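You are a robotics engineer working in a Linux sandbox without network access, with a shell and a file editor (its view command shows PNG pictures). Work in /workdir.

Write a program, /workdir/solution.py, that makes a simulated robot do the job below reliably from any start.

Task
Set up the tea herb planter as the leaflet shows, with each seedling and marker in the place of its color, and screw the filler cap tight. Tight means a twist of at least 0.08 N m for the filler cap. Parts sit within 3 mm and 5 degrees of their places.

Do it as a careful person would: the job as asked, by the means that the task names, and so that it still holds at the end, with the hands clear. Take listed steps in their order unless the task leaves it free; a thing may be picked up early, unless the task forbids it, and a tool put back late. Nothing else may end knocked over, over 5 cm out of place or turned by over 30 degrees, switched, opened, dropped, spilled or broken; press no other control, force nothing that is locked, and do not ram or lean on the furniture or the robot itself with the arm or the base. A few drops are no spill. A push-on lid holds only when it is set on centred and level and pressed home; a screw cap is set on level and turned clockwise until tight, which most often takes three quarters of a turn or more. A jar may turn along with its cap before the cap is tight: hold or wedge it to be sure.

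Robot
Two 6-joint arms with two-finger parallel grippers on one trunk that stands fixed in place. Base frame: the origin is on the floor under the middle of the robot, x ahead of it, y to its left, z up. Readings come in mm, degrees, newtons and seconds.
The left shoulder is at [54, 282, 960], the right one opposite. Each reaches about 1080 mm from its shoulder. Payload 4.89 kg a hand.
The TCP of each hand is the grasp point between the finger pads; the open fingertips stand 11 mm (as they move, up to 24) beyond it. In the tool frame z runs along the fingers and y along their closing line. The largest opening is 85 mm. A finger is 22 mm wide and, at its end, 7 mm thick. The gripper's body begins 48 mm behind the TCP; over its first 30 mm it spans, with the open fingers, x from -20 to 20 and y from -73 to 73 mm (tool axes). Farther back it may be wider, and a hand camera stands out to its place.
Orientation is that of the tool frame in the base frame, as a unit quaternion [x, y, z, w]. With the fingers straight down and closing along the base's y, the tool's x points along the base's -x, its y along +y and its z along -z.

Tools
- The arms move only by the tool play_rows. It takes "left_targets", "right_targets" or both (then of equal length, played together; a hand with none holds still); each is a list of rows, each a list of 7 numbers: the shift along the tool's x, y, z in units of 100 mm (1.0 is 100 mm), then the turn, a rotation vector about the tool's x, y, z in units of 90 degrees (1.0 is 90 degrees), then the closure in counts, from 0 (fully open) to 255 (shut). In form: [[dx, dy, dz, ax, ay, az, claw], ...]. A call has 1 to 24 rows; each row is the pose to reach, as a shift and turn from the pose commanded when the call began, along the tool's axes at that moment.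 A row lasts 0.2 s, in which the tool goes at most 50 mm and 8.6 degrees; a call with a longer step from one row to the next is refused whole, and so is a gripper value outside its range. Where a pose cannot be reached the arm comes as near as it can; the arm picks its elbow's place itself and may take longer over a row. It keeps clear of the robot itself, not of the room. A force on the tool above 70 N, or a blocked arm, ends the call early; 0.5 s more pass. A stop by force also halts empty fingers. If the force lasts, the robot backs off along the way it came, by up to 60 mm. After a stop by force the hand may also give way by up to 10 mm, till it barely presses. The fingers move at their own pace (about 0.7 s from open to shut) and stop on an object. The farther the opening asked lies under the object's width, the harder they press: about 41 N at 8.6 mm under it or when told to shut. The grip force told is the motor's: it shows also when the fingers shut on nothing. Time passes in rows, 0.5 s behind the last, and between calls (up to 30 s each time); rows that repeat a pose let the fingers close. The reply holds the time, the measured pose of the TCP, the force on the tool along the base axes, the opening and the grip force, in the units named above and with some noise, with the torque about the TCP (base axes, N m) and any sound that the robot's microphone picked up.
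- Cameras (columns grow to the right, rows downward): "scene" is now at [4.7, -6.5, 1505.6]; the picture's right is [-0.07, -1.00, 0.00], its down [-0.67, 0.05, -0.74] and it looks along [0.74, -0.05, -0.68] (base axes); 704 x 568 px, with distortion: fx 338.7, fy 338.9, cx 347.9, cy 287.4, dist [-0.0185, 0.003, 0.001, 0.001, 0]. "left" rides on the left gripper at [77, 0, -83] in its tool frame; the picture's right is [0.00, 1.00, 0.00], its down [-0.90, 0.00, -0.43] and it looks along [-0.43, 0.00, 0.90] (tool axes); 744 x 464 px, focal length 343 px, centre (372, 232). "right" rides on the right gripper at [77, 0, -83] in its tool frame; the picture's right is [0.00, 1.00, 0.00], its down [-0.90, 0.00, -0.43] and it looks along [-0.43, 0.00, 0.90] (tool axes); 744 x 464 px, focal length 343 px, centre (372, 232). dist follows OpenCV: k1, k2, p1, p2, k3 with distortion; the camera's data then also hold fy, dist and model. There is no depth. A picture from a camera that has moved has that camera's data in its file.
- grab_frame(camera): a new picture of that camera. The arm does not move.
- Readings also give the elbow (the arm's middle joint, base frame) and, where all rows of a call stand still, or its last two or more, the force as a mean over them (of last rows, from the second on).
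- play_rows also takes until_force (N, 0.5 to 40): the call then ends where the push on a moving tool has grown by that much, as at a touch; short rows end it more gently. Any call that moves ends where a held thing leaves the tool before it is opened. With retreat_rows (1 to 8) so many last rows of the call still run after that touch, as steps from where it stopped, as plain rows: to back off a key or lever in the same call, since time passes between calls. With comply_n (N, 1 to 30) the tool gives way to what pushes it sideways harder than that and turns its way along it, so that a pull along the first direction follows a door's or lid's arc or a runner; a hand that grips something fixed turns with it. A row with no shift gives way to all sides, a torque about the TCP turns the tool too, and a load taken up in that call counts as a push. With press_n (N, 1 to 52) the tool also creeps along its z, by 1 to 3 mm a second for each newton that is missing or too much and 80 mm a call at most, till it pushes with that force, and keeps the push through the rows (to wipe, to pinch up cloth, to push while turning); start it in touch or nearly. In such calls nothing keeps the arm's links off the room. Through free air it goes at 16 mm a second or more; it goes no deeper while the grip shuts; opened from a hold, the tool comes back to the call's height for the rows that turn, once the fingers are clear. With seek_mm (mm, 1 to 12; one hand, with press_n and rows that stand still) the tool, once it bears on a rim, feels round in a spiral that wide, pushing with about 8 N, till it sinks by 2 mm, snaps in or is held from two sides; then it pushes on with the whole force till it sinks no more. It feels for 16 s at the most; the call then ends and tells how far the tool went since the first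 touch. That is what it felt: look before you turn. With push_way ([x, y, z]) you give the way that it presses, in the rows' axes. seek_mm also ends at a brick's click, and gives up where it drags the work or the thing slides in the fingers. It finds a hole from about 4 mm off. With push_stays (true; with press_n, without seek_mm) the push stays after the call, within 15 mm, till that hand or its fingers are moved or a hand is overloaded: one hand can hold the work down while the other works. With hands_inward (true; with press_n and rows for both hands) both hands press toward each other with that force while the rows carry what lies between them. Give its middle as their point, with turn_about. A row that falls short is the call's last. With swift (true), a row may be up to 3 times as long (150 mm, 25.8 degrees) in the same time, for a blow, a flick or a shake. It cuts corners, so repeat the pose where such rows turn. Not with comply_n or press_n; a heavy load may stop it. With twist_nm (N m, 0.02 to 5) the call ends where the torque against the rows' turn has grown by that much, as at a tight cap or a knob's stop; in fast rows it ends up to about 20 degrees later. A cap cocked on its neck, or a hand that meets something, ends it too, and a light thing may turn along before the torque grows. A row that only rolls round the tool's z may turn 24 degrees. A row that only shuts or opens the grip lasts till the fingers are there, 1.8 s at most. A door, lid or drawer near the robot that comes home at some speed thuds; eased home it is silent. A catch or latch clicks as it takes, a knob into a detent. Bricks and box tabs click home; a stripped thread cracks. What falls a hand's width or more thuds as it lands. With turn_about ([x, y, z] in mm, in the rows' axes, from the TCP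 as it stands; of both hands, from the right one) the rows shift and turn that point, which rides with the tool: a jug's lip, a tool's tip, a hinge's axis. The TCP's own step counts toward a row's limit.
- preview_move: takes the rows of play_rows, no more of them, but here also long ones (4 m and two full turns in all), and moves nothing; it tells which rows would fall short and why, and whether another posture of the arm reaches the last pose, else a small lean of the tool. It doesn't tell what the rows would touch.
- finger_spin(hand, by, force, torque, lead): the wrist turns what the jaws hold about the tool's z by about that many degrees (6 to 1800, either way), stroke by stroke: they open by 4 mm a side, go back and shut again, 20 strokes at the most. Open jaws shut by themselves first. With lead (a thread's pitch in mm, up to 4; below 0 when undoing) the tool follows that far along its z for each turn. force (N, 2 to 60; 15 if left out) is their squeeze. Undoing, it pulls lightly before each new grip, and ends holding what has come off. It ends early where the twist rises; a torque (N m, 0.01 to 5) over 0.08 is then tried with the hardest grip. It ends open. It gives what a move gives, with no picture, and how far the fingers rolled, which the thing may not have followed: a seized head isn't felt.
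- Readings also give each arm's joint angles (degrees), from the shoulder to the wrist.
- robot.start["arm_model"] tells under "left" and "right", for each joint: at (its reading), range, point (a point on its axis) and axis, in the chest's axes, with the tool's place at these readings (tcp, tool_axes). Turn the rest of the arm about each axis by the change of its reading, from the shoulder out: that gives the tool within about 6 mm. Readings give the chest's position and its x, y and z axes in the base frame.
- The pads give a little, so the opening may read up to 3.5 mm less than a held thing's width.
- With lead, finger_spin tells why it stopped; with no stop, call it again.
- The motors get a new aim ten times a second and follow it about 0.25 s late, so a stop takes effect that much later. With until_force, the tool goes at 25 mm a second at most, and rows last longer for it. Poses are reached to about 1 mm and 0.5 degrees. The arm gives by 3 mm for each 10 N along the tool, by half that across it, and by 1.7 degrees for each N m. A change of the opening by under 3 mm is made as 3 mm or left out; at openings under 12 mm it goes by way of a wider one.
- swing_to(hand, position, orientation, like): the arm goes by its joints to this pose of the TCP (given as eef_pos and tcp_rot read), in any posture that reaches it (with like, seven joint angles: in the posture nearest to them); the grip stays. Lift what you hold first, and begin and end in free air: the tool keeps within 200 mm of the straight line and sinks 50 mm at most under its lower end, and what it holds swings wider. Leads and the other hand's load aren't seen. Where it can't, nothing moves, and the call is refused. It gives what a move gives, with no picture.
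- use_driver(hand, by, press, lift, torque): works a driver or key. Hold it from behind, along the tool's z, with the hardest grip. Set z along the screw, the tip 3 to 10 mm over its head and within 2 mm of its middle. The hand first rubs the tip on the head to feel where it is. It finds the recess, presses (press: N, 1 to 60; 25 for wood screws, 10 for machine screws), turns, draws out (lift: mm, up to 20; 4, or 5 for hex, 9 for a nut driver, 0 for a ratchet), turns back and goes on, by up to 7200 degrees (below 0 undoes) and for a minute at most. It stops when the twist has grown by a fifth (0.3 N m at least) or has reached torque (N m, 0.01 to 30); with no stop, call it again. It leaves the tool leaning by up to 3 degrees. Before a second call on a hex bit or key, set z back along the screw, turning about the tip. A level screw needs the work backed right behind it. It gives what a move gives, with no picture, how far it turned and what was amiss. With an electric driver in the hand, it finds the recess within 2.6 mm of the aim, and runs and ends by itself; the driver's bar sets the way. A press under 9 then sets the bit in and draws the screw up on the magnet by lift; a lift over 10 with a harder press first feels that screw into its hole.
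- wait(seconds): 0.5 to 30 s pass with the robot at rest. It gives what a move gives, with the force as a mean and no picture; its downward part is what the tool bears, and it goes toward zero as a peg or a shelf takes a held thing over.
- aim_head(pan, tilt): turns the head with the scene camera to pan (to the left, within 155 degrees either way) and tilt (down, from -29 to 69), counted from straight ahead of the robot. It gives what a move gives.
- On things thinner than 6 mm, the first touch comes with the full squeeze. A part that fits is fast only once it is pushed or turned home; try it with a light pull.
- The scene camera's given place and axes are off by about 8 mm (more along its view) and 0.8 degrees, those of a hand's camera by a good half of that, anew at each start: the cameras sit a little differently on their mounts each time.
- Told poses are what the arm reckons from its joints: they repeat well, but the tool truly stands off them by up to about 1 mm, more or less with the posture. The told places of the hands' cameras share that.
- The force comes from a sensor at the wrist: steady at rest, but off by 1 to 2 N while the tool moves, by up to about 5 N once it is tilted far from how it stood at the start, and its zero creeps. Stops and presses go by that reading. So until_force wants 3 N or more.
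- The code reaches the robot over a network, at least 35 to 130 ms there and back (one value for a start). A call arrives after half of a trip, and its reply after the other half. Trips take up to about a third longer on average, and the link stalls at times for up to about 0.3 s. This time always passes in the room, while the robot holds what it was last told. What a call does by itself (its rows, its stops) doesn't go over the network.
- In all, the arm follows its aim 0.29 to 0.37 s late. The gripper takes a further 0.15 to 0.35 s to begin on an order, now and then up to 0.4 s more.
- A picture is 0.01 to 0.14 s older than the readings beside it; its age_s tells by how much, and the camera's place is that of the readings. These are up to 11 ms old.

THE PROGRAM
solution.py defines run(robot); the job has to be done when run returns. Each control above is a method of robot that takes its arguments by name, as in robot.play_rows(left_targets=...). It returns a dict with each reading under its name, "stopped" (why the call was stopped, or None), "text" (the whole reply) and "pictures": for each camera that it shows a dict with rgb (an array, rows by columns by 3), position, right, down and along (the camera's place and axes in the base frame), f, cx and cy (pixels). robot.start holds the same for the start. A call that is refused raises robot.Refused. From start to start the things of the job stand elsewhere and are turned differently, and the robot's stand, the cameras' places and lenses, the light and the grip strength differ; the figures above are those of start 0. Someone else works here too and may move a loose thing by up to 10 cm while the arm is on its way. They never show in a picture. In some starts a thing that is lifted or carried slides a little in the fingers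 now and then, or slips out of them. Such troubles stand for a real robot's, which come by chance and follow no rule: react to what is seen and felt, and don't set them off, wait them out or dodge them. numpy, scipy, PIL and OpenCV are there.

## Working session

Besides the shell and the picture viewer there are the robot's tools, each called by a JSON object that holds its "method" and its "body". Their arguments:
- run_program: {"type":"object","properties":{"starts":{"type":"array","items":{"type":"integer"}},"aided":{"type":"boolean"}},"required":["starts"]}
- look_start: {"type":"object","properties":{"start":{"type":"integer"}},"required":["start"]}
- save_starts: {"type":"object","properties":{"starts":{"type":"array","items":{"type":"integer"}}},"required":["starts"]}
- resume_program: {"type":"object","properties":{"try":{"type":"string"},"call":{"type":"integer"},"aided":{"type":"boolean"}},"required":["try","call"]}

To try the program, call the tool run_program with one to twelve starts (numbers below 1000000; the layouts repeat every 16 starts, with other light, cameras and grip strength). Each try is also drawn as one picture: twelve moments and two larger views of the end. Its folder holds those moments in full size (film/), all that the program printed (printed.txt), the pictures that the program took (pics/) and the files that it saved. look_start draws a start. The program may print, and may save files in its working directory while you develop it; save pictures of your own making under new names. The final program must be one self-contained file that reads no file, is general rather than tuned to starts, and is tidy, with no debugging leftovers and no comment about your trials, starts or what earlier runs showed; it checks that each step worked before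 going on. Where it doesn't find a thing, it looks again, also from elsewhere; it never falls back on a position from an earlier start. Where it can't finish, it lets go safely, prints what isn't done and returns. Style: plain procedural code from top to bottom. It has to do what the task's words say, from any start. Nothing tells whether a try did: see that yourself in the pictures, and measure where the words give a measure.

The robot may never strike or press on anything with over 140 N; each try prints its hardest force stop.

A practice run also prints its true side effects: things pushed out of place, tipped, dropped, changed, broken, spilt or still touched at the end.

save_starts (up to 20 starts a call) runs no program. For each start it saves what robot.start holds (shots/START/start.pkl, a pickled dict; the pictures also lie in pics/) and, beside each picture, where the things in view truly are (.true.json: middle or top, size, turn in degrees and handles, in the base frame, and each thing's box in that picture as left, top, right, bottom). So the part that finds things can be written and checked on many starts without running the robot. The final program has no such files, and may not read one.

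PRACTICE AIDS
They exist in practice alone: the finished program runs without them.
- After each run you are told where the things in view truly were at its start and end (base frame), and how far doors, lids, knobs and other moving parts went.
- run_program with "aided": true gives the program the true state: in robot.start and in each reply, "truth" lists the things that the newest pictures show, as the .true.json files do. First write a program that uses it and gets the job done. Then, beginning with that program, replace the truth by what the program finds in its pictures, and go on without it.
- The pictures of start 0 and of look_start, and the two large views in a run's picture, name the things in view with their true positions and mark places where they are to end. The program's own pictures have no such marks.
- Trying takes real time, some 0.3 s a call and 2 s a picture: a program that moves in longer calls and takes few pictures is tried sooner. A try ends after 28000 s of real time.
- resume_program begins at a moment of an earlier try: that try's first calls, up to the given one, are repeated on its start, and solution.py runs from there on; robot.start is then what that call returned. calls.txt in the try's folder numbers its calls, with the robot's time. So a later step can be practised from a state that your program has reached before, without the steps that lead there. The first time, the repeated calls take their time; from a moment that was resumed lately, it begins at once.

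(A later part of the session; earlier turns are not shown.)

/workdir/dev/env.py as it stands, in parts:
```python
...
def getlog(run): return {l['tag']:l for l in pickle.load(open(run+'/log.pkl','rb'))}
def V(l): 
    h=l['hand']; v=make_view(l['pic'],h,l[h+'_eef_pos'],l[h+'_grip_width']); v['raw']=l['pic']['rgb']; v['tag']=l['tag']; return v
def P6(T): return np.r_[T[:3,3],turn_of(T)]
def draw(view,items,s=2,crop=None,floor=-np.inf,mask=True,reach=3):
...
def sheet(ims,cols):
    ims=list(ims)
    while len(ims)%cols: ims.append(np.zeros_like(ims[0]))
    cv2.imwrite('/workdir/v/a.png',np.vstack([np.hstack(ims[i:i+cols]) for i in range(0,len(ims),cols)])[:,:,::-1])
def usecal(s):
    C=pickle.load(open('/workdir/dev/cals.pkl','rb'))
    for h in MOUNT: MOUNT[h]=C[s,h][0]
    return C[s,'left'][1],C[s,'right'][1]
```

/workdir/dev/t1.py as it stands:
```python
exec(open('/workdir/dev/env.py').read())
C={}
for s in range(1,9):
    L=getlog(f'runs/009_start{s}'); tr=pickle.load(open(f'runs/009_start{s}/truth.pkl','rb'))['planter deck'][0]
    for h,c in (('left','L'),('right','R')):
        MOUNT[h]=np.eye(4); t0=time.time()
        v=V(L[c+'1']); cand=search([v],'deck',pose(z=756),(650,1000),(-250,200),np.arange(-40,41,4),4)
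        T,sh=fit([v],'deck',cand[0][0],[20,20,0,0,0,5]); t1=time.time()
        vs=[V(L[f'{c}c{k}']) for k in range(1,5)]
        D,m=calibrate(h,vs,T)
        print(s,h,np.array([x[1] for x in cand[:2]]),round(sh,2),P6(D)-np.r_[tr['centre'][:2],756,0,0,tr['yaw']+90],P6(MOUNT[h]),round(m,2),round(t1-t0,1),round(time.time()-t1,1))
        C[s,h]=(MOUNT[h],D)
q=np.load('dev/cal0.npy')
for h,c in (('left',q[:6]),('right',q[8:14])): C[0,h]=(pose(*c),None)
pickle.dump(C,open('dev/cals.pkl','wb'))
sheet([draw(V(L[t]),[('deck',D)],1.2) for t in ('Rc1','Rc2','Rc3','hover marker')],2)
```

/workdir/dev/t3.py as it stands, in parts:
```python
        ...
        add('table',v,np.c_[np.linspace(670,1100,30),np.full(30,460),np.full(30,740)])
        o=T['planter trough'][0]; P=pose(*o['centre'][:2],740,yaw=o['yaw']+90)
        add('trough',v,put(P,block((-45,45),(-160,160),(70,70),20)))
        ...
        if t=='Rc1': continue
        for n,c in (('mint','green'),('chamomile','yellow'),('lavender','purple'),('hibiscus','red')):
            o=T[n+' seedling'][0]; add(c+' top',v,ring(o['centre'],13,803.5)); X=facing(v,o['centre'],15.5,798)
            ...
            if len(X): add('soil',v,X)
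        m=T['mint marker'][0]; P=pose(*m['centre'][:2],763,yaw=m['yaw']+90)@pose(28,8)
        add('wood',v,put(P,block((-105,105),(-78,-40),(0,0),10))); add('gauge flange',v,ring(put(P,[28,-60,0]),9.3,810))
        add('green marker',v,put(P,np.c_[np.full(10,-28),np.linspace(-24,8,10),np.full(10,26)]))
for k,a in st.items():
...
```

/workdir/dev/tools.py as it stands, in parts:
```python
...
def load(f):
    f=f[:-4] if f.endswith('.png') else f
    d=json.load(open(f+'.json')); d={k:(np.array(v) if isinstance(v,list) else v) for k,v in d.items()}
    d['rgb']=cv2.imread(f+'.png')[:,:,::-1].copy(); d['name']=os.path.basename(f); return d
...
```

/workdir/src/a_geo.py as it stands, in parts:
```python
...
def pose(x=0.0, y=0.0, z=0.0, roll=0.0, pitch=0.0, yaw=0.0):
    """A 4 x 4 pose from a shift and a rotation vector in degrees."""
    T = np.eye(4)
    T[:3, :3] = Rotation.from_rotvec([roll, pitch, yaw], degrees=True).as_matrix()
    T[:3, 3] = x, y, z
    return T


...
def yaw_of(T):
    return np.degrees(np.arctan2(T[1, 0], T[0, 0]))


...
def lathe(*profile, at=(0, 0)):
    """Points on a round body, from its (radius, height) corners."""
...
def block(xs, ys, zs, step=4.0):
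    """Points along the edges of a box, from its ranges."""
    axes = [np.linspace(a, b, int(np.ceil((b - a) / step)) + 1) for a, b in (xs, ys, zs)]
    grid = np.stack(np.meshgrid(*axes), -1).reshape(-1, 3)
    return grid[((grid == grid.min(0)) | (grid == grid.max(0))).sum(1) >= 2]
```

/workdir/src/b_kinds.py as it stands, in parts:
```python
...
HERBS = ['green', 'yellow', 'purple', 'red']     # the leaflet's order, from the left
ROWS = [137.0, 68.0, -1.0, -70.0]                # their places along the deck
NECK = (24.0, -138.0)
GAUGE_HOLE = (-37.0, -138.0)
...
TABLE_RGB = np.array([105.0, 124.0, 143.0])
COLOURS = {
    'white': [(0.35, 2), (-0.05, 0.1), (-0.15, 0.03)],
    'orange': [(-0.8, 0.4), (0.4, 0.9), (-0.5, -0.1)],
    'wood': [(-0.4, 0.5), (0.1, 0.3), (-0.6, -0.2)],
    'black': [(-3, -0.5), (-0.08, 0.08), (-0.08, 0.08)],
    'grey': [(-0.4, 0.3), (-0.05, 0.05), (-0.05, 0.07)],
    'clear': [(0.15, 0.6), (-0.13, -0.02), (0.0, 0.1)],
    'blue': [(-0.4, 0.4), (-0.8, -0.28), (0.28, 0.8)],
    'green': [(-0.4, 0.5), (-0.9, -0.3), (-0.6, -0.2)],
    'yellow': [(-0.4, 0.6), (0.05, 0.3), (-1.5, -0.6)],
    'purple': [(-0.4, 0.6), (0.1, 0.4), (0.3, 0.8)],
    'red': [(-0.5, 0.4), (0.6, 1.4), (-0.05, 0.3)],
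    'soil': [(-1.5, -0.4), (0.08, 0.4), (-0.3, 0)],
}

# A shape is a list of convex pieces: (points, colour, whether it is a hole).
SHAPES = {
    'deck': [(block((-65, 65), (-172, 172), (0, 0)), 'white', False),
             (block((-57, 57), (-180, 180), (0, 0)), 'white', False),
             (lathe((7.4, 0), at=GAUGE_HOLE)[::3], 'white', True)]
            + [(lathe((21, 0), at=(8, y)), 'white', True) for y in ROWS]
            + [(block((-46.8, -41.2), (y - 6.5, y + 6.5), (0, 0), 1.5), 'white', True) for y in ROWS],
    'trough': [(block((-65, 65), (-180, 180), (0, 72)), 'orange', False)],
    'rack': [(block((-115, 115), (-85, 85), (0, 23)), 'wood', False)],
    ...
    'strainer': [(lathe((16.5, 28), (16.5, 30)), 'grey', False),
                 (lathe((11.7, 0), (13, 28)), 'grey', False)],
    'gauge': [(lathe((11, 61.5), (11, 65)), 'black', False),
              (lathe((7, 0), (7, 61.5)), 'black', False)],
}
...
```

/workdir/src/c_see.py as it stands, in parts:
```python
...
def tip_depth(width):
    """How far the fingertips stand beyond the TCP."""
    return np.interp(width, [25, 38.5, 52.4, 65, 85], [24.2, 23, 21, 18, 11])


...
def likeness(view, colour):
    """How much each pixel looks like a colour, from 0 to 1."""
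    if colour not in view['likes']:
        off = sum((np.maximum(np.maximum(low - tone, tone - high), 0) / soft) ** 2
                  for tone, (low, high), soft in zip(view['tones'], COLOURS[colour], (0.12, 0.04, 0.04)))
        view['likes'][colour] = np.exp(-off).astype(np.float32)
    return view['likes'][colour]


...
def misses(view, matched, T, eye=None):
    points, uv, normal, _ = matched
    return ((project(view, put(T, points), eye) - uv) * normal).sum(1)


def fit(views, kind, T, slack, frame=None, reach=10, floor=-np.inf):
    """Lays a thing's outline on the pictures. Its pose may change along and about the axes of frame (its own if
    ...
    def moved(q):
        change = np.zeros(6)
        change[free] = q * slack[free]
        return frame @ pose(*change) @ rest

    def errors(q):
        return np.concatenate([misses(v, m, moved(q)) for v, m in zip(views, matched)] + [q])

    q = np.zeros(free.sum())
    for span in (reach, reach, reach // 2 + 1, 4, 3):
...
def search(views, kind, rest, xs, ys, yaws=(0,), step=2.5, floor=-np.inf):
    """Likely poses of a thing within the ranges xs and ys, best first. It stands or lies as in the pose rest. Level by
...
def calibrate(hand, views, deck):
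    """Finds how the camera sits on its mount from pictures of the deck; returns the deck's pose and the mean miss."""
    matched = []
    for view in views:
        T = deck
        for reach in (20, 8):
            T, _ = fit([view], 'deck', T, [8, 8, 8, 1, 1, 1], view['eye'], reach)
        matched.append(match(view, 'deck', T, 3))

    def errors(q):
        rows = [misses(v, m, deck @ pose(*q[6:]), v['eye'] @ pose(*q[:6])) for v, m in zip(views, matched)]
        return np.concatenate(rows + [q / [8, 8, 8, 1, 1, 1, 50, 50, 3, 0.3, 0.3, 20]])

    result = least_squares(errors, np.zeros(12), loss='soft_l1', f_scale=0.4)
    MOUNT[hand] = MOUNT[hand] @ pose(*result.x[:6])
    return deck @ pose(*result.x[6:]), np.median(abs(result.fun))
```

```bash
cd /workdir; python3 - <<'E'
import re
s=open('src/b_kinds.py').read()
s=s.replace("ROWS = [137.0, 68.0, -1.0, -70.0] ","ROWS = [136.7, 67.8, -1.0, -69.9] ")
a=s.index("COLOURS = {"); b=s.index("# A shape")
s=s[:a]+'''COLOURS = {
    'white': [(0.35, 2), (-0.04, 0.08), (-0.12, 0.02)],
    'orange': [(-1.0, 0.3), (0.42, 0.7), (-0.42, -0.18)],
    'wood': [(-0.6, 0.4), (0.12, 0.26), (-0.42, -0.22)],
    'black': [(-3, -0.55), (-0.07, 0.03), (-0.02, 0.08)],
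    'slate': [(-1.6, -0.35), (-0.07, 0.05), (-0.05, 0.08)],
    'grey': [(-0.3, 0.2), (-0.06, -0.02), (0.03, 0.07)],
    'clear': [(0.08, 0.5), (-0.12, -0.05), (0.01, 0.07)],
    'blue': [(-1.0, 0.3), (-0.7, -0.28), (0.32, 0.65)],
    'green': [(-0.8, 0.3), (-0.85, -0.42), (-0.5, -0.25)],
    'yellow': [(-0.7, 0.4), (0.08, 0.26), (-1.3, -0.62)],
    'purple': [(-0.7, 0.4), (0.12, 0.32), (0.3, 0.68)],
    'red': [(-0.9, 0.2), (0.68, 1.15), (-0.06, 0.18)],
    'soil': [(-1.8, -0.75), (0.08, 0.24), (-0.18, -0.05)],
}

DECK_RIM = np.array([p for p in block((-65, 65), (-180, 180), (0, 0))
                     if (abs(p[0]) < 58 or abs(p[1]) < 173) and (p[0] < 60 or abs(p[1]) > 45)])

'''+s[b:]
a=s.index("    'deck': ["); b=s.index("    'trough'")
s=s[:a]+'''    'deck': [(DECK_RIM, 'white', False), (lathe((7.6, 0), at=GAUGE_HOLE)[::2], 'white', True)]
            + [(lathe((20.8, 0), at=(8, y)), 'white', True) for y in ROWS]
            + [(block((-47, -41), (y - 6.6, y + 6.6), (0, 0), 1.5), 'white', True) for y in ROWS],
'''+s[b:]
s=s.replace("(11, 65)), 'black'","(11, 65)), 'slate'").replace("(7, 61.5)), 'black'","(7, 61.5)), 'slate'").replace("(13, 28)), 'grey'","(13, 28)), 'slate'")
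open('src/b_kinds.py','w').write(s)
s=open('src/c_see.py').read()
s=s.replace("(0.12, 0.04, 0.04)","(0.12, 0.03, 0.03)")
s=s.replace("""        change[free] = q * slack[free]""","""        change[free] = q[:-1] * slack[free]""")
s=s.replace("""[misses(v, m, moved(q)) for v, m in zip(views, matched)] + [q])

    q = np.zeros(free.sum())""","""[misses(v, m, moved(q)) + 0.2 * q[-1] for v, m in zip(views, matched)] + [q])

    q = np.zeros(free.sum() + 1)        # the last one lets blur swell the outline""")
s=s.replace("deck @ pose(*q[6:]), v['eye'] @ pose(*q[:6])) for v","deck @ pose(*q[6:12]), v['eye'] @ pose(*q[:6])) + q[12] for v")
s=s.replace("[8, 8, 8, 1, 1, 1, 50, 50, 3, 0.3, 0.3, 20]","[8, 8, 8, 1, 1, 1, 50, 50, 0.1, 0.1, 0.1, 20, 1]").replace("np.zeros(12), loss='soft_l1', f_scale=0.4","np.zeros(13), loss='soft_l1', f_scale=0.4").replace("pose(*result.x[6:])","pose(*result.x[6:12])")
open('src/c_see.py','w').write(s)
E
python3 dev/t1.py | cut -c1-130
cat > dev/t4.py <<'E'
exec(open('/workdir/dev/env.py').read())
caps={1:(897,358),2:(919,377),3:(966,373),4:(882,344),5:(875,382),8:(917,380)}
ims=[]
for s in range(1,9):
    L=getlog(f'runs/009_start{s}'); D=usecal(s); T=pickle.load(open(f'runs/009_start{s}/truth.pkl','rb'))
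    vs=[V(L[t]) for t in ('L1','L2')]; items=[]
    for kind,name in (('pot','net pot'),('dome','seedling dome'),('strainer','filler strainer'),('cap',None)):
        tr=np.array([o['centre'][:2] for o in T[name]] if name else [caps.get(s,(0,0))]); out=[]; t0=time.time()
        for P,sc in search(vs,kind,pose(z=740),(660,1150),(60,520))[:7]:
            Q,sh=fit(vs,kind,P,[5,5,0,0,0,0],reach=6); e=Q[:2,3]-tr; e=e[norm(e,axis=1).argmin()]
            out.append(f"{sc:.2f}/{sh:.2f}"+(f"({e[0]:.1f},{e[1]:.1f})" if norm(e)<8 else '*'))
            if norm(e)<8: items.append((kind,Q))
        print(s,kind,*out,round(time.time()-t0,1))
    if s in (2,7): ims+=[draw(v,items,2,(250,0,690,400)) for v in vs]
sheet(ims,2)
E
python3 dev/t4.py
```

```text
1 left [0.68 0.61] 0.72 [-0.57  0.49 -0.01 -0.02 -0.08 -0.32] [-1.72 -1.77 15.19  0.36 -0.01 -0.06] 0.14 0.1 0.5
1 right [0.78 0.6 ] 0.96 [-0.18  0.61  0.04  0.01 -0.22 -0.  ] [-1.14  2.55  5.63 -0.08  0.18 -0.58] 0.15 0.1 0.4
2 left [0.69 0.59] 0.96 [-0.72 -0.82 -0.05 -0.05 -0.01 -0.68] [ 2.95 -1.57  5.02  0.35 -0.32  0.26] 0.15 0.1 0.4
2 right [0.74 0.58] 0.88 [-0.83 -0.13  0.01 -0.08 -0.05 -0.04] [-2.08  0.28  3.84  0.11 -0.22 -0.43] 0.16 0.1 0.4
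3 left [0.71 0.6 ] 0.98 [ 0.67  1.05 -0.01 -0.07 -0.22  0.39] [ 0.74 -4.14  2.12  0.59 -0.17 -0.33] 0.16 0.1 0.4
3 right [0.76 0.59] 1.0 [-0.06 -0.11  0.    0.03 -0.15  0.18] [-0.89  1.25 -0.42 -0.02  0.21 -0.14] 0.13 0.1 0.4
4 left [0.69 0.61] 0.88 [ 0.86  0.91 -0.21  0.07 -0.21 -0.19] [-1.07  1.56  4.97  0.05  0.56  0.35] 0.16 0.1 0.4
4 right [0.74 0.57] 0.99 [-0.03 -0.19 -0.01 -0.05 -0.01  0.2 ] [-2.61  5.46  4.13 -0.28 -0.2  -0.04] 0.16 0.1 0.4
5 left [0.69 0.6 ] 0.99 [-0.76  0.14  0.99 -0.04 -0.04 -1.21] [-0.56 -1.13 -4.37 -0.26 -0.53  0.82] 0.19 0.1 0.4
5 right [0.74 0.57] 0.85 [-0.2  -0.68  0.04 -0.06 -0.1  -0.23] [-5.48 -1.28  6.31 -0.49  0.01 -0.3 ] 0.16 0.1 0.4
6 left [0.63 0.59] 0.99 [-0.47 -0.14 -0.05 -0.01  0.01 -0.17] [-3.29  1.32 -0.23  0.21 -0.18  0.84] 0.15 0.1 0.4
6 right [0.77 0.6 ] 0.99 [-0.4  -0.11 -1.23 -0.    0.04  0.43] [ 1.74 -1.52 -4.02 -0.01 -0.6   0.37] 0.14 0.1 0.4
7 left [0.71 0.61] 0.86 [-0.34  0.55 -0.71  0.03 -0.01 -0.3 ] [-0.71  0.19 -5.49  0.14 -0.64  0.79] 0.15 0.1 0.4
7 right [0.81 0.62] 1.0 [-0.43 -0.48  0.03  0.01 -0.01  0.41] [ 3.95  1.57  0.51  0.21  0.16 -0.22] 0.16 0.1 0.4
8 left [0.69 0.6 ] 0.99 [ 0.22  0.44  0.    0.02 -0.09 -0.15] [ 1.31 -3.48 -0.04 -0.   -0.02  0.11] 0.14 0.1 0.4
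8 right [0.76 0.58] 0.95 [-0.83  0.12 -0.24 -0.01 -0.01  0.24] [0.96 3.21 7.4  0.28 0.22 0.22] 0.15 0.1 0.4
1 pot 0.63/1.00(-0.1,-0.1) 0.61/0.99(0.2,-0.4) 0.60/1.00(0.5,0.3) 0.60/0.95(0.3,0.1) 0.1
1 dome 0.73/0.89(0.4,-0.3) 0.71/0.89(0.9,-0.7) 0.69/0.89(0.7,0.4) 0.66/0.88(1.3,-0.1) 0.1
1 strainer 0.73/0.86(0.1,0.7) 0.23/0.23* 0.1
1 cap 0.76/0.88(-0.4,0.3) 0.1
2 pot 0.61/1.00(-0.1,-0.3) 0.59/1.00(0.9,-0.1) 0.59/1.00(0.3,-1.1) 0.56/0.98(0.7,-0.2) 0.1
2 dome 0.73/0.85(0.8,-0.8) 0.69/0.89(0.6,-1.8) 0.69/0.90(1.5,-0.9) 0.66/0.88(2.1,-2.4) 0.1
2 strainer 0.74/0.85(1.0,0.2) 0.37/0.26* 0.29/0.23* 0.22/0.18* 0.20/0.00* 0.1
2 cap 0.74/0.90(1.1,-0.9) 0.1
3 pot 0.63/1.00(1.2,0.3) 0.62/1.00(0.4,0.5) 0.62/0.98(1.3,0.4) 0.62/1.00(1.1,0.5) 0.1
3 dome 0.72/0.88(1.0,1.3) 0.70/0.88(0.9,1.0) 0.67/0.91(1.6,0.9) 0.66/0.94(2.6,1.0) 0.1
3 strainer 0.74/0.82(0.4,1.5) 0.27/0.21* 0.23/0.32* 0.20/0.00* 0.1
3 cap 0.72/0.91(-0.3,1.7) 0.0
4 pot 0.63/1.00(0.4,1.9) 0.61/1.00(1.1,1.2) 0.61/1.00(0.7,1.1) 0.59/0.94(0.9,1.5) 0.1
4 dome 0.72/0.84(1.5,1.3) 0.72/0.90(1.9,1.1) 0.68/0.90(2.0,0.4) 0.67/0.91(1.5,0.3) 0.1
4 strainer 0.68/0.90(1.3,1.6) 0.33/0.32* 0.24/0.27* 0.21/0.00* 0.1
4 cap 0.77/0.92(0.4,0.9) 0.1
5 pot 0.66/1.00(1.3,-0.5) 0.64/0.70(1.8,0.5) 0.64/1.00(2.9,-0.5) 0.64/0.65(-0.1,0.4) 0.24/0.29* 0.1
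5 dome 0.73/0.71(2.5,-0.2) 0.71/0.77(0.2,-1.4) 0.69/0.84(2.8,-2.6) 0.68/0.91(1.2,-3.4) 0.1
5 strainer 0.75/0.55(3.3,0.6) 0.23/0.21* 0.21/0.00* 0.1
5 cap 0.75/0.71(3.1,0.6) 0.1
6 pot 0.64/1.00(0.2,-0.5) 0.63/1.00(1.3,0.4) 0.62/0.92(-0.3,0.4) 0.61/0.86(0.5,-0.0) 0.1
6 dome 0.73/0.87(1.4,-0.3) 0.72/0.80(0.6,-0.6) 0.67/0.91(0.3,-1.7) 0.66/0.94(1.2,-1.6) 0.1
6 strainer 0.70/0.76(0.7,-0.1) 0.24/0.18* 0.21/0.00* 0.1
6 cap 0.75/0.89* 0.1
7 pot 0.65/0.76(0.9,1.7) 0.65/0.85(-0.1,0.1) 0.65/0.98(1.2,1.0) 0.64/1.00(0.4,1.2) 0.1
7 dome 0.73/0.88(0.9,1.0) 0.72/0.88(1.0,0.9) 0.71/0.84(-0.2,0.3) 0.65/0.85(0.8,-1.9) 0.1
7 strainer 0.71/0.87(1.9,0.7) 0.24/0.29* 0.21/0.00* 0.1
7 cap 0.77/0.88* 0.1
8 pot 0.66/1.00(0.8,0.0) 0.64/1.00(0.9,0.9) 0.63/0.95(0.7,0.5) 0.62/0.98(1.0,0.9) 0.1
8 dome 0.72/0.79(0.8,0.0) 0.71/0.86(0.6,0.2) 0.68/0.80(2.0,0.9) 0.66/0.93(1.9,0.1) 0.1
8 strainer 0.75/0.93(0.7,0.9) 0.32/0.20* 0.24/0.22* 0.21/0.00* 0.1
8 cap 0.74/0.97(1.1,0.6) 0.0
```

View /workdir/v/a.png

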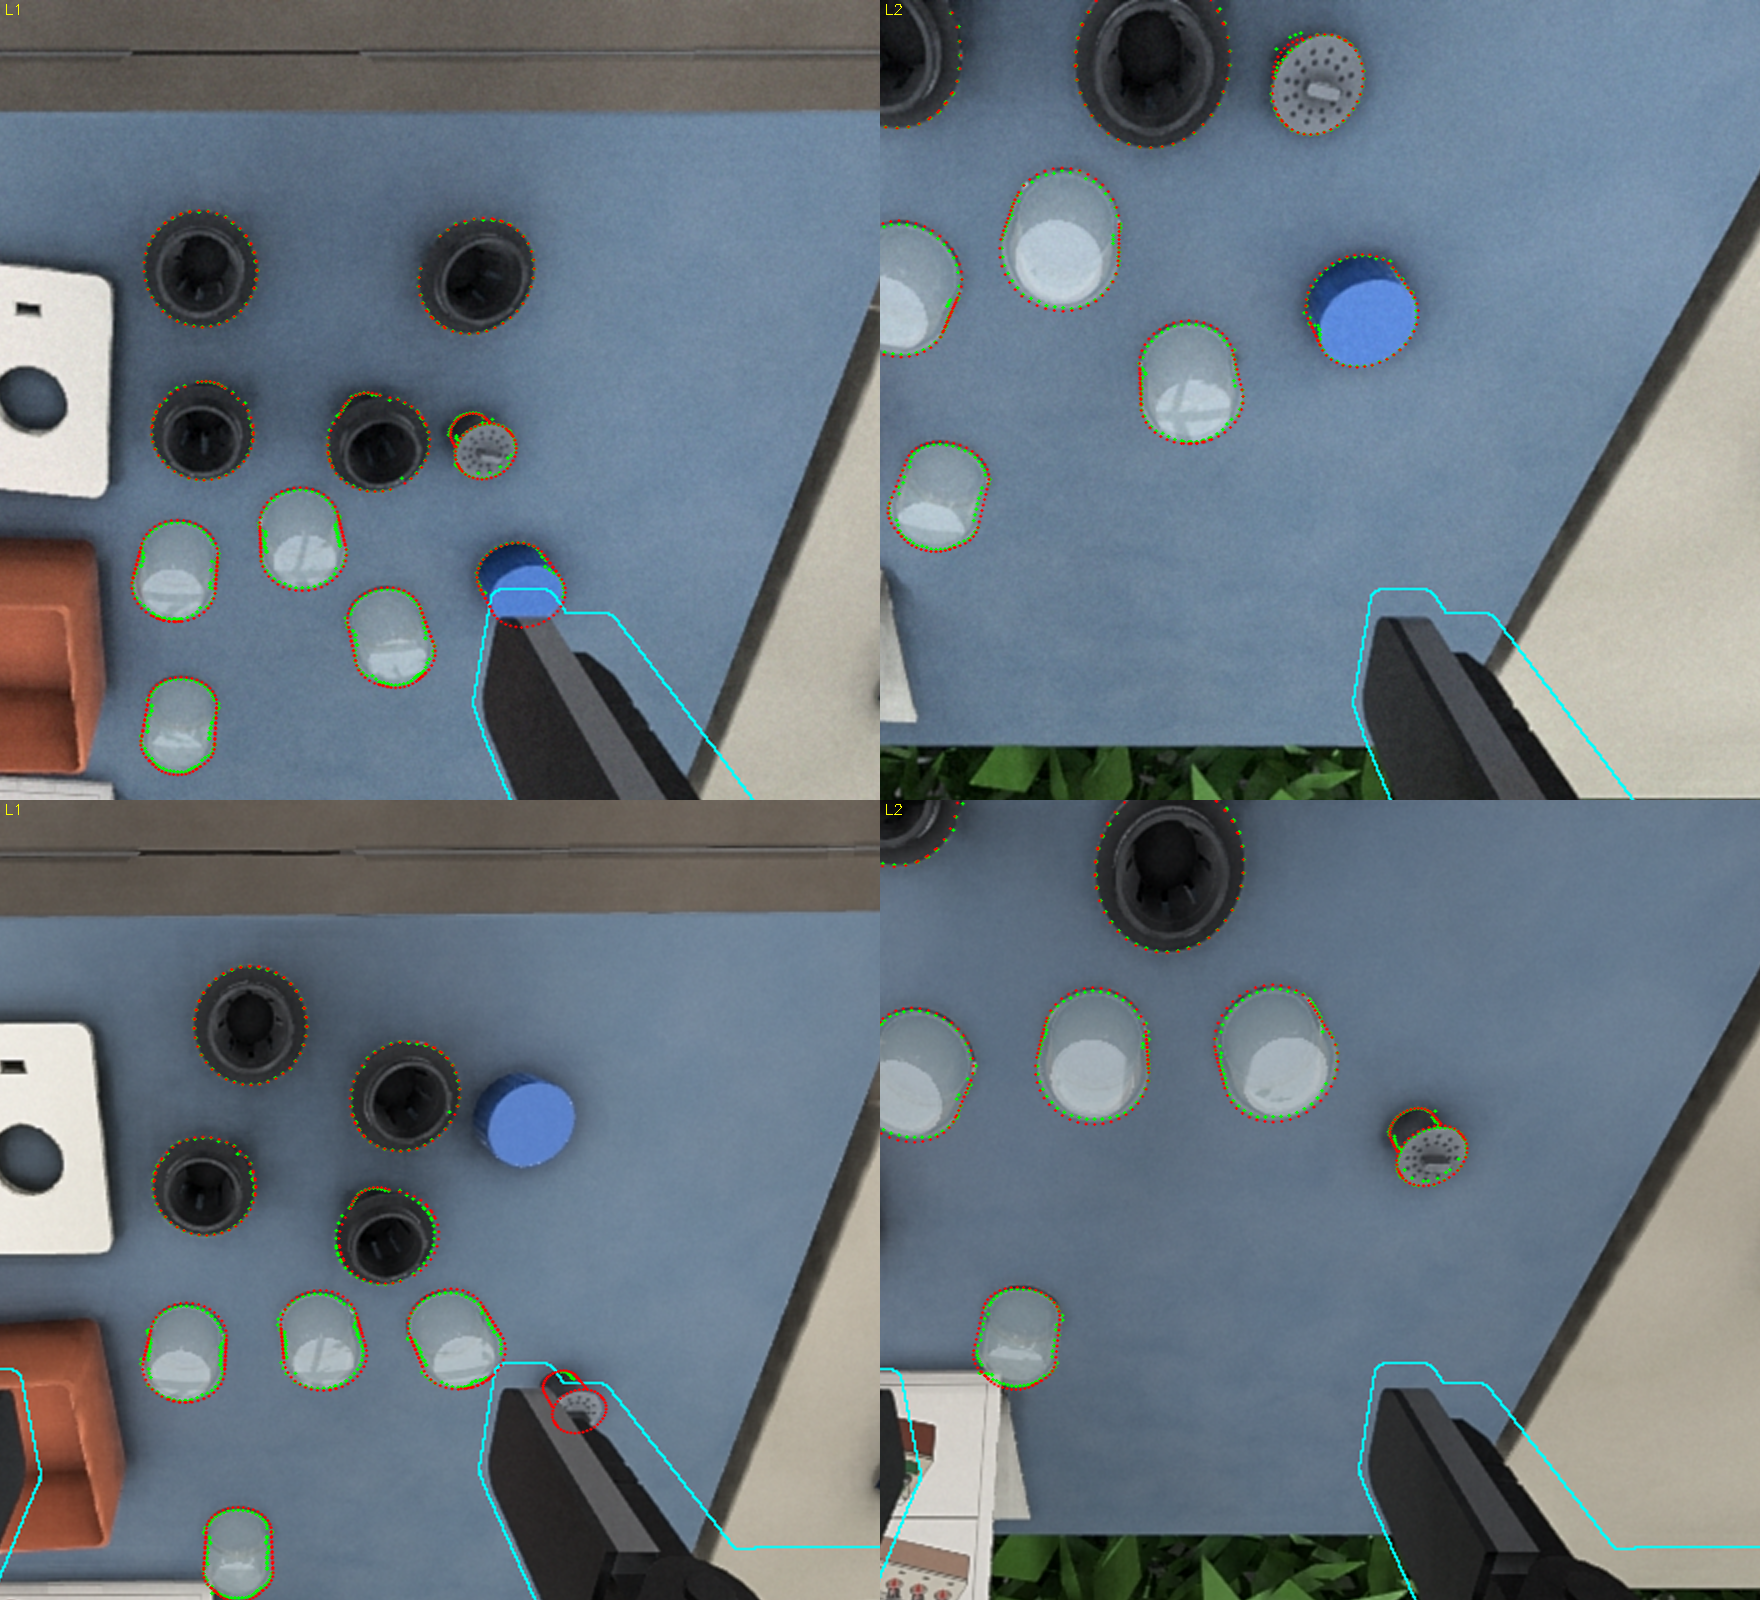

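```bash
cd /workdir; sed -i "s/vs=\[V(L\[f'{c}c{k}'\]) for k in range(1,5)\]/vs=[V(L[f'{c}c{k}']) for k in range(1,5)]+[v]/" dev/t1.py; python3 dev/t1.py | cut -c1-130
cat > dev/t5.py <<'E'
exec(open('/workdir/dev/env.py').read())
ims=[]
for s in range(1,9):
    L=getlog(f'runs/009_start{s}'); D=usecal(s); T=pickle.load(open(f'runs/009_start{s}/truth.pkl','rb'))
    vs=[V(L[t]) for t in ('R1','R2')]; items=[]; t0=time.time()
    o=T['planter trough'][0]; c=search(vs,'trough',pose(z=740),(700,1100),(-250,200),np.arange(-40,41,4),4)
    Q,sh=fit(vs,'trough',c[0][0],[20,20,0,0,0,5],reach=12); items.append(('trough',Q))
    print(s,'trough',np.array([x[1] for x in c[:2]]),round(sh,2),P6(Q)-np.r_[o['centre'][:2],740,0,0,o['yaw']+90],round(time.time()-t0,1))
    m=T['mint marker'][0]; P=pose(*m['centre'][:2],740,yaw=m['yaw']+90)@pose(28,8)
    c=search(vs,'rack',pose(z=740),(700,1100),(-600,-200),np.arange(-60,61,4),4)
    Q,sh=fit(vs,'rack',c[0][0],[20,20,0,0,0,5],reach=12); items.append(('rack',Q))
    print('  rack',np.array([x[1] for x in c[:2]]),round(sh,2),P6(Q)-P6(P),round(time.time()-t0,1)); yaw=yaw_of(Q)
    out=[]
    for n,c in (('mint','green'),('chamomile','yellow'),('lavender','purple'),('hibiscus','red')):
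        for k in ('seedling','marker'):
            cs=search(vs,f'{c} {k}',pose(z=745,yaw=yaw),(Q[0,3]-130,Q[0,3]+130),(Q[1,3]-130,Q[1,3]+130),step=2,floor=763)
            o=[]
            for P,sc in cs[:2]:
                R,sh=fit(vs,f'{c} {k}',P,[5,5,0,0,0,0],reach=6,floor=763); o.append(f'{sc:.2f}/{sh:.2f}{put(inv(Q),R[:3,3])[:2].round(0)}'); items.append((f'{c} {k}',R))
            out.append(c[0]+k[0]+' '+' '.join(o))
    cs=search(vs,'gauge',pose(z=745),(Q[0,3]-130,Q[0,3]+130),(Q[1,3]-130,Q[1,3]+130),step=2,floor=763); o=[]
    for P,sc in cs[:3]:
        R,sh=fit(vs,'gauge',P,[5,5,0,0,0,0],reach=6,floor=763); o.append(f'{sc:.2f}/{sh:.2f}{put(inv(Q),R[:3,3])[:2].round(0)}'); items.append(('gauge',R))
    print('  ',' | '.join(out),'| gauge',*o)
    if s in (5,7): ims+=[draw(v,items,1.25,floor=-1e9) for v in vs]
sheet(ims,2)
E
python3 dev/t5.py
```

```text
1 left [0.68 0.61] 0.72 [-0.64  0.53  0.01 -0.08 -0.08 -0.4 ] [-1.29 -1.88 15.2   0.33 -0.12 -0.03] 0.15 0.1 0.5
1 right [0.78 0.6 ] 0.96 [-0.14  0.55  0.02  0.09 -0.25 -0.08] [-1.44  2.05  5.71 -0.17  0.23 -0.47] 0.16 0.1 0.5
2 left [0.69 0.59] 0.96 [-0.55 -0.74 -0.41 -0.12 -0.08 -0.46] [ 2.8  -2.38  5.37  0.24 -0.24  0.04] 0.16 0.1 0.5
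2 right [0.74 0.58] 0.88 [-0.78 -0.19 -0.    0.   -0.11 -0.15] [-2.18 -0.24  3.89  0.01 -0.21 -0.3 ] 0.16 0.1 0.5
3 left [0.71 0.6 ] 0.98 [ 0.59  1.04  0.01 -0.06 -0.18  0.27] [ 0.93 -3.84  2.08  0.64 -0.23 -0.22] 0.15 0.1 0.5
3 right [0.76 0.59] 1.0 [-0.13 -0.14  0.01  0.06 -0.12  0.27] [-1.21  1.35 -0.41 -0.01  0.3  -0.21] 0.14 0.1 0.5
4 left [0.69 0.61] 0.88 [ 0.79  0.96 -0.11 -0.02 -0.25 -0.24] [-0.55  1.28  4.9  -0.02  0.43  0.34] 0.16 0.1 0.5
4 right [0.74 0.57] 0.99 [ 0.14 -0.29 -0.07  0.07 -0.11 -0.07] [-2.7   4.33  4.32 -0.49 -0.24  0.25] 0.17 0.1 0.5
5 left [0.69 0.6 ] 0.99 [-0.35  0.24  0.03 -0.16 -0.25 -0.61] [-1.38 -3.19 -3.58 -0.57 -0.24  0.27] 0.22 0.1 0.5
5 right [0.74 0.57] 0.85 [-0.17 -0.74  0.03  0.01 -0.13 -0.28] [-5.78 -1.7   6.42 -0.57  0.07 -0.21] 0.18 0.1 0.5
6 left [0.63 0.59] 0.99 [-0.21 -0.05 -0.6  -0.08 -0.05  0.17] [-3.58  0.23  0.3   0.05 -0.04  0.52] 0.15 0.1 0.5
6 right [0.77 0.6 ] 0.99 [-0.28 -0.14 -1.57  0.05  0.01  0.26] [ 1.89 -2.15 -3.75 -0.11 -0.66  0.53] 0.13 0.1 0.5
7 left [0.71 0.61] 0.86 [ 0.04  0.62 -1.68 -0.08 -0.16  0.23] [-1.27 -1.68 -4.63 -0.13 -0.42  0.28] 0.19 0.1 0.5
7 right [0.81 0.62] 1.0 [-0.34 -0.51  0.01  0.05 -0.05  0.28] [ 4.05  1.1   0.57  0.13  0.11 -0.09] 0.15 0.1 0.4
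8 left [0.69 0.6 ] 0.99 [ 0.26  0.49  0.   -0.07 -0.14 -0.06] [ 1.55 -4.06  0.04 -0.11 -0.06 -0.02] 0.15 0.1 0.4
8 right [0.76 0.58] 0.95 [-0.7   0.05 -0.65  0.06 -0.06  0.06] [0.98 2.48 7.75 0.18 0.18 0.4 ] 0.15 0.1 0.5
1 trough [0.64] 0.97 [ 1.78  0.68 -0.    0.    0.    0.32] 0.3
  rack [0.56 0.46] 0.85 [ 2.61  0.3  -0.    0.    0.    0.28] 0.6
   gs 0.49/0.82[27. 56.] 0.23/0.12[-30.   0.] | gm 0.41/0.84[-29.  -8.] 0.37/0.41[32. 51.] | ys 0.54/0.62[-85.  55.] 0.51/0.33[67.  6.] | ym 0.49/0.23[-90.  48.] 0.48/0.77[83. -7.] | ps 0.56/0.70[84. 56.] 0.24/0.14[-77.  -2.] | pm 0.63/0.96[-85.  -8.] 0.38/0.47[92. 52.] | rs 0.49/0.75[-29.  55.] 0.33/0.20[19.  2.] | rm 0.43/0.38[-29.  51.] 0.38/0.80[27. -7.] | gauge 0.40/0.90[ 28. -60.]
2 trough [0.62] 0.7 [2.58 0.07 0.   0.   0.   0.71] 0.3
  rack [0.6 0.5] 0.9 [ 2.07 -0.5   0.    0.    0.    0.22] 0.6
   gs 0.50/0.84[27. 55.] | gm 0.47/0.75[-28.  -9.] 0.40/0.38[29. 51.] | ys 0.57/0.82[-84.  55.] 0.54/0.26[70.  5.] | ym 0.62/0.75[83. -7.] 0.47/0.26[-91.  47.] | ps 0.56/0.89[84. 56.] 0.25/0.14[-99.   5.] | pm 0.71/0.90[-85.  -7.] 0.42/0.47[89. 51.] | rs 0.48/0.65[-29.  56.] 0.24/0.16[8. 5.] | rm 0.45/0.30[-33.  50.] 0.35/0.91[28. -8.] | gauge 0.34/0.63[ 29. -61.]
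3 trough [0.62] 0.93 [ 1.33  0.04  0.    0.    0.   -0.27] 0.3
  rack [0.6  0.46] 0.86 [ 0.82 -0.94 -0.    0.    0.   -0.27] 0.6
   gs 0.50/0.75[28. 56.] | gm 0.54/0.77[-28.  -7.] 0.41/0.18[24. 47.] | ys 0.54/0.77[-84.  55.] 0.39/0.14[66.  7.] | ym 0.56/0.83[84. -7.] 0.53/0.23[-93.  38.] | ps 0.56/0.83[84. 56.] | pm 0.61/0.86[-84.  -7.] 0.43/0.24[85. 49.] | rs 0.48/0.64[-28.  55.] | rm 0.48/0.92[29. -8.] 0.37/0.18[-37.  68.] | gauge 0.39/0.82[ 30. -60.]
4 trough [0.64] 0.93 [ 0.99 -0.19 -0.    0.    0.   -0.32] 0.3
  rack [0.62 0.5 ] 0.92 [ 0.94 -0.36 -0.    0.    0.    0.07] 0.6
   gs 0.48/0.75[27. 55.] | gm 0.51/0.86[-28.  -8.] 0.40/0.40[29. 51.] | ys 0.58/0.88[-84.  55.] 0.47/0.24[73.  2.] | ym 0.52/0.88[83. -8.] 0.48/0.26[-91.  48.] | ps 0.54/0.85[84. 55.] 0.21/0.20[-79.   1.] | pm 0.66/0.84[-85.  -8.] 0.40/0.42[88. 52.] | rs 0.46/0.62[-29.  55.] 0.24/0.12[16.  2.] | rm 0.45/0.26[-32.  49.] 0.41/0.82[28. -8.] | gauge 0.41/0.87[ 28. -61.]
5 trough [0.61] 0.92 [ 0.79 -1.17 -0.    0.    0.   -0.05] 0.3
  rack [0.58 0.5 ] 0.87 [ 0.54 -2.09 -0.    0.    0.    0.13] 0.6
   gs 0.49/0.72[29. 55.] 0.28/0.18[-33. -10.] | gm 0.34/0.91[-29.  -8.] 0.31/0.42[39. 57.] | ys 0.53/0.71[-84.  55.] 0.44/0.22[61.  2.] | ym 0.43/0.43[-83.  59.] 0.41/0.94[83. -8.] | ps 0.55/0.64[86. 55.] 0.36/0.16[-86.  -3.] | pm 0.54/0.88[-85.  -8.] 0.37/0.43[100.  57.] | rs 0.50/0.70[-28.  55.] 0.33/0.22[17. -8.] | rm 0.35/0.41[-23.  58.] 0.29/0.83[25. -8.] | gauge 0.34/0.70[ 28. -61.]
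6 trough [0.62] 0.83 [-0.21 -1.59  0.    0.    0.   -0.85] 0.3
  rack [0.57 0.47] 0.9 [-0.61  0.2   0.    0.    0.   -0.36] 0.6
   gs 0.50/0.82[28. 55.] 0.24/0.20[-35.   1.] | gm 0.36/0.44[35. 52.] 0.34/0.85[-28.  -8.] | ys 0.56/0.64[-84.  55.] 0.52/0.30[64.  3.] | ym 0.48/0.43[-84.  51.] 0.46/0.70[79. -5.] | ps 0.57/0.73[85. 55.] 0.32/0.16[-82.  -2.] | pm 0.55/0.85[-84.  -8.] 0.38/0.58[95. 52.] | rs 0.50/0.79[-28.  55.] 0.31/0.26[17.  0.] | rm 0.40/0.45[-23.  51.] 0.32/0.78[24. -6.] | gauge 0.43/0.87[ 28. -60.]
7 trough [0.61] 0.89 [ 1.21 -0.46  0.    0.    0.    0.21] 0.3
  rack [0.61 0.52] 0.91 [ 0.86 -0.87  0.    0.    0.   -0.58] 0.6
   gs 0.48/0.81[28. 55.] | gm 0.48/0.90[-28.  -8.] 0.42/0.37[28. 51.] | ys 0.58/0.91[-84.  55.] 0.48/0.26[75.  2.] | ym 0.59/0.89[84. -8.] 0.51/0.32[-93.  65.] | ps 0.53/0.86[84. 55.] 0.22/0.13[-98.  -1.] | pm 0.66/0.81[-85.  -8.] 0.42/0.47[89. 51.] | rs 0.45/0.64[-29.  55.] 0.22/0.15[34. -5.] | rm 0.46/0.30[-32.  48.] 0.37/0.89[29. -8.] | gauge 0.38/0.76[ 29. -60.]
8 trough [0.6] 0.87 [-0.22  0.01 -0.    0.    0.   -0.38] 0.3
  rack [0.57 0.46] 0.9 [ 0.97  0.09 -0.    0.    0.   -0.19] 0.6
   gs 0.49/0.82[28. 55.] | gm 0.53/0.84[-28.  -8.] 0.42/0.40[28. 51.] | ys 0.46/0.19[76.  1.] | ym 0.54/0.85[83. -8.] | ps 0.55/0.84[84. 55.] 0.21/0.16[-98.   5.] | pm 0.67/0.83[-85.  -8.] 0.42/0.42[88. 51.] | rs 0.44/0.60[-28.  55.] 0.20/0.10[27. -1.] | rm 0.47/0.25[-32.  48.] 0.39/0.89[28. -8.] | gauge 0.41/0.72[ 29. -61.]
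```

View /workdir/v/a.png

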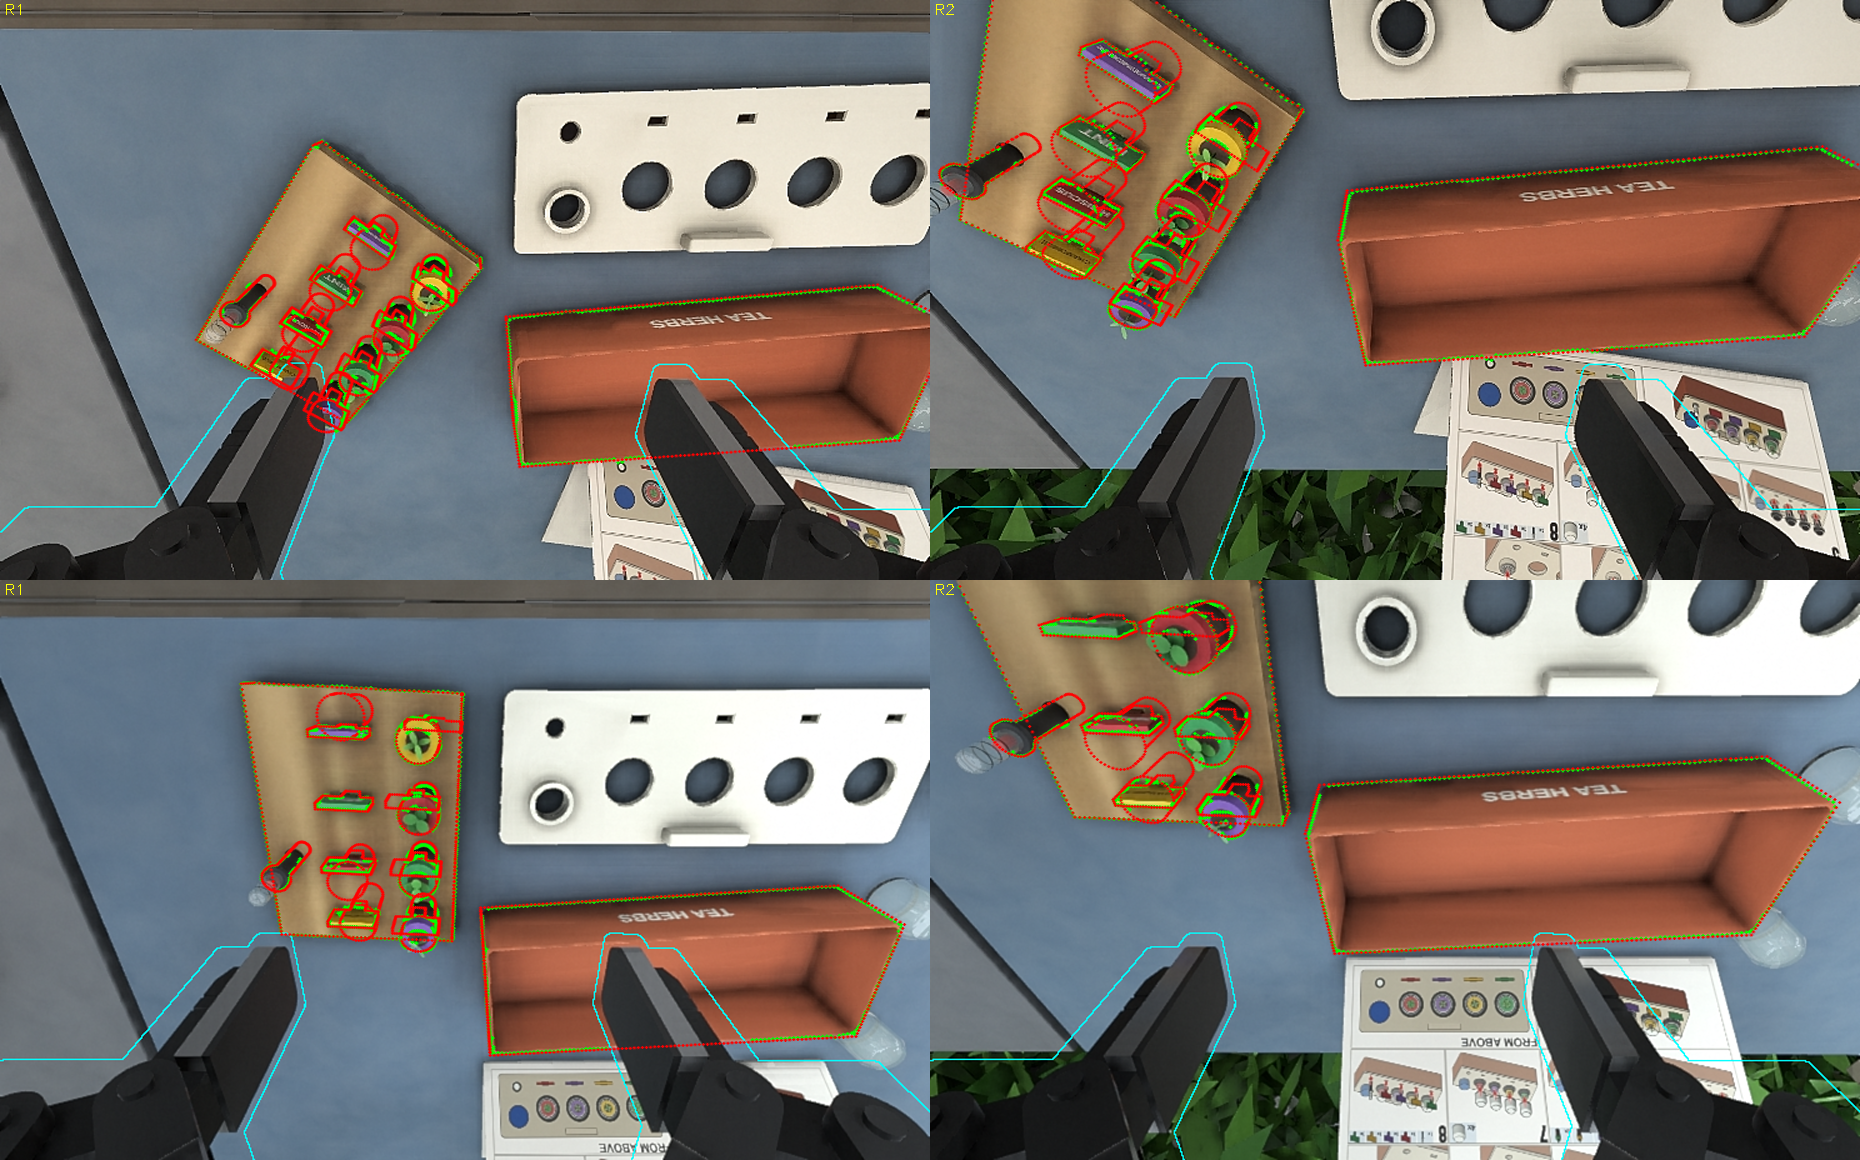

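```bash
cd /workdir; sed -i "s/'yellow': \[(-0.7, 0.4), (0.08, 0.26), (-1.3, -0.62)\]/'yellow': [(-0.7, 0.5), (0.0, 0.26), (-1.3, -0.56)]/" src/b_kinds.py; cat > dev/t6.py <<'E'
exec(open('/workdir/dev/env.py').read())
usecal(0); L=getlog('runs/006_start0'); ims=[]
for tag,kind,tipz,lean in (('strainer_held','strainer',25,20),('cap_held','cap',13,20),('pot_held','pot',44,0),('seed_held','yellow seedling',51,0),('dome_held','dome',22,None),('marker_held','green marker',33,0),('gauge_held','gauge',70,0),('dome_45','dome',22,None)):
    l=L[tag]; v=V(l); w=l[l['hand']+'_grip_width']; tool=v['tool']
    tip=put(tool,[0,0,tip_depth(w)]); yaw=np.degrees(np.arctan2(tool[1,1],tool[0,1]))-(0 if 'marker' in kind else 90)
    T0=pose(*(tip-[0,0,tipz]),yaw=yaw)
    T,sh=fit([v],kind,T0,[4,.5,4,.5,8,0],tool@pose(z=15),reach=14)
    print(tag,round(sh,2),P6(inv(tool@pose(z=15))@T@inv(T0)@tool@pose(z=15)),P6(inv(tool)@T)[:3],w,tool[:3,2],tool[:3,3])
    ims.append(draw(v,[(kind,T)],1.7,(240,190,500,464)))
sheet(ims,4)
E
python3 dev/t6.py
```

```text
strainer_held 0.75 [-0.31 -0.1  -0.31  0.2   0.01  0.  ] [ 8.31 -0.21 46.66] 32.8 [ 0.26 -0.22 -0.94] [ 750.8 -199.4  903. ]
cap_held 0.74 [-2.38 -0.29  4.85 -0.   -2.75  0.  ] [ 1.1  -0.35 39.34] 44.9 [ 0.26 -0.21 -0.94] [ 751.9 -198.9  890.8]
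pot_held 0.97 [-1.8  -0.03  4.18 -0.09 -0.23  0.  ] [-2.08 -0.04 71.02] 39.6 [-0.  0. -1.] [740.5  70.6 912.9]
seed_held 0.4 [  9.38   0.03 -14.48   0.19  -1.5    0.  ] [ 7.66 -0.37 60.7 ] 24.9 [-0.  0. -1.] [741.6  70.  933.1]
dome_held 0.2 [-4.56  2.14  6.81  3.07 -8.53  0.  ] [-8.85  0.6  49.96] 48.8 [ 0.  0. -1.] [739.4  70.  917.7]
marker_held 0.95 [ 0.04  0.26 -1.34 -0.16 -1.11  0.  ] [-0.9   0.54 55.85] 4.8 [ 0. -0. -1.] [688.3  70.2 881.7]
gauge_held 0.9 [-2.37 -0.05  1.74  0.59  2.67  0.  ] [ 1.06 -1.11 95.86] 14.1 [-0.  0. -1.] [ 696.9 -203.   919.8]
dome_45 0.84 [-5.61  0.19  4.01 -0.18  4.39  0.  ] [-3.52  0.22 47.45] 48.8 [ 0.  0. -1.] [889.9 293.5 783.1]
```

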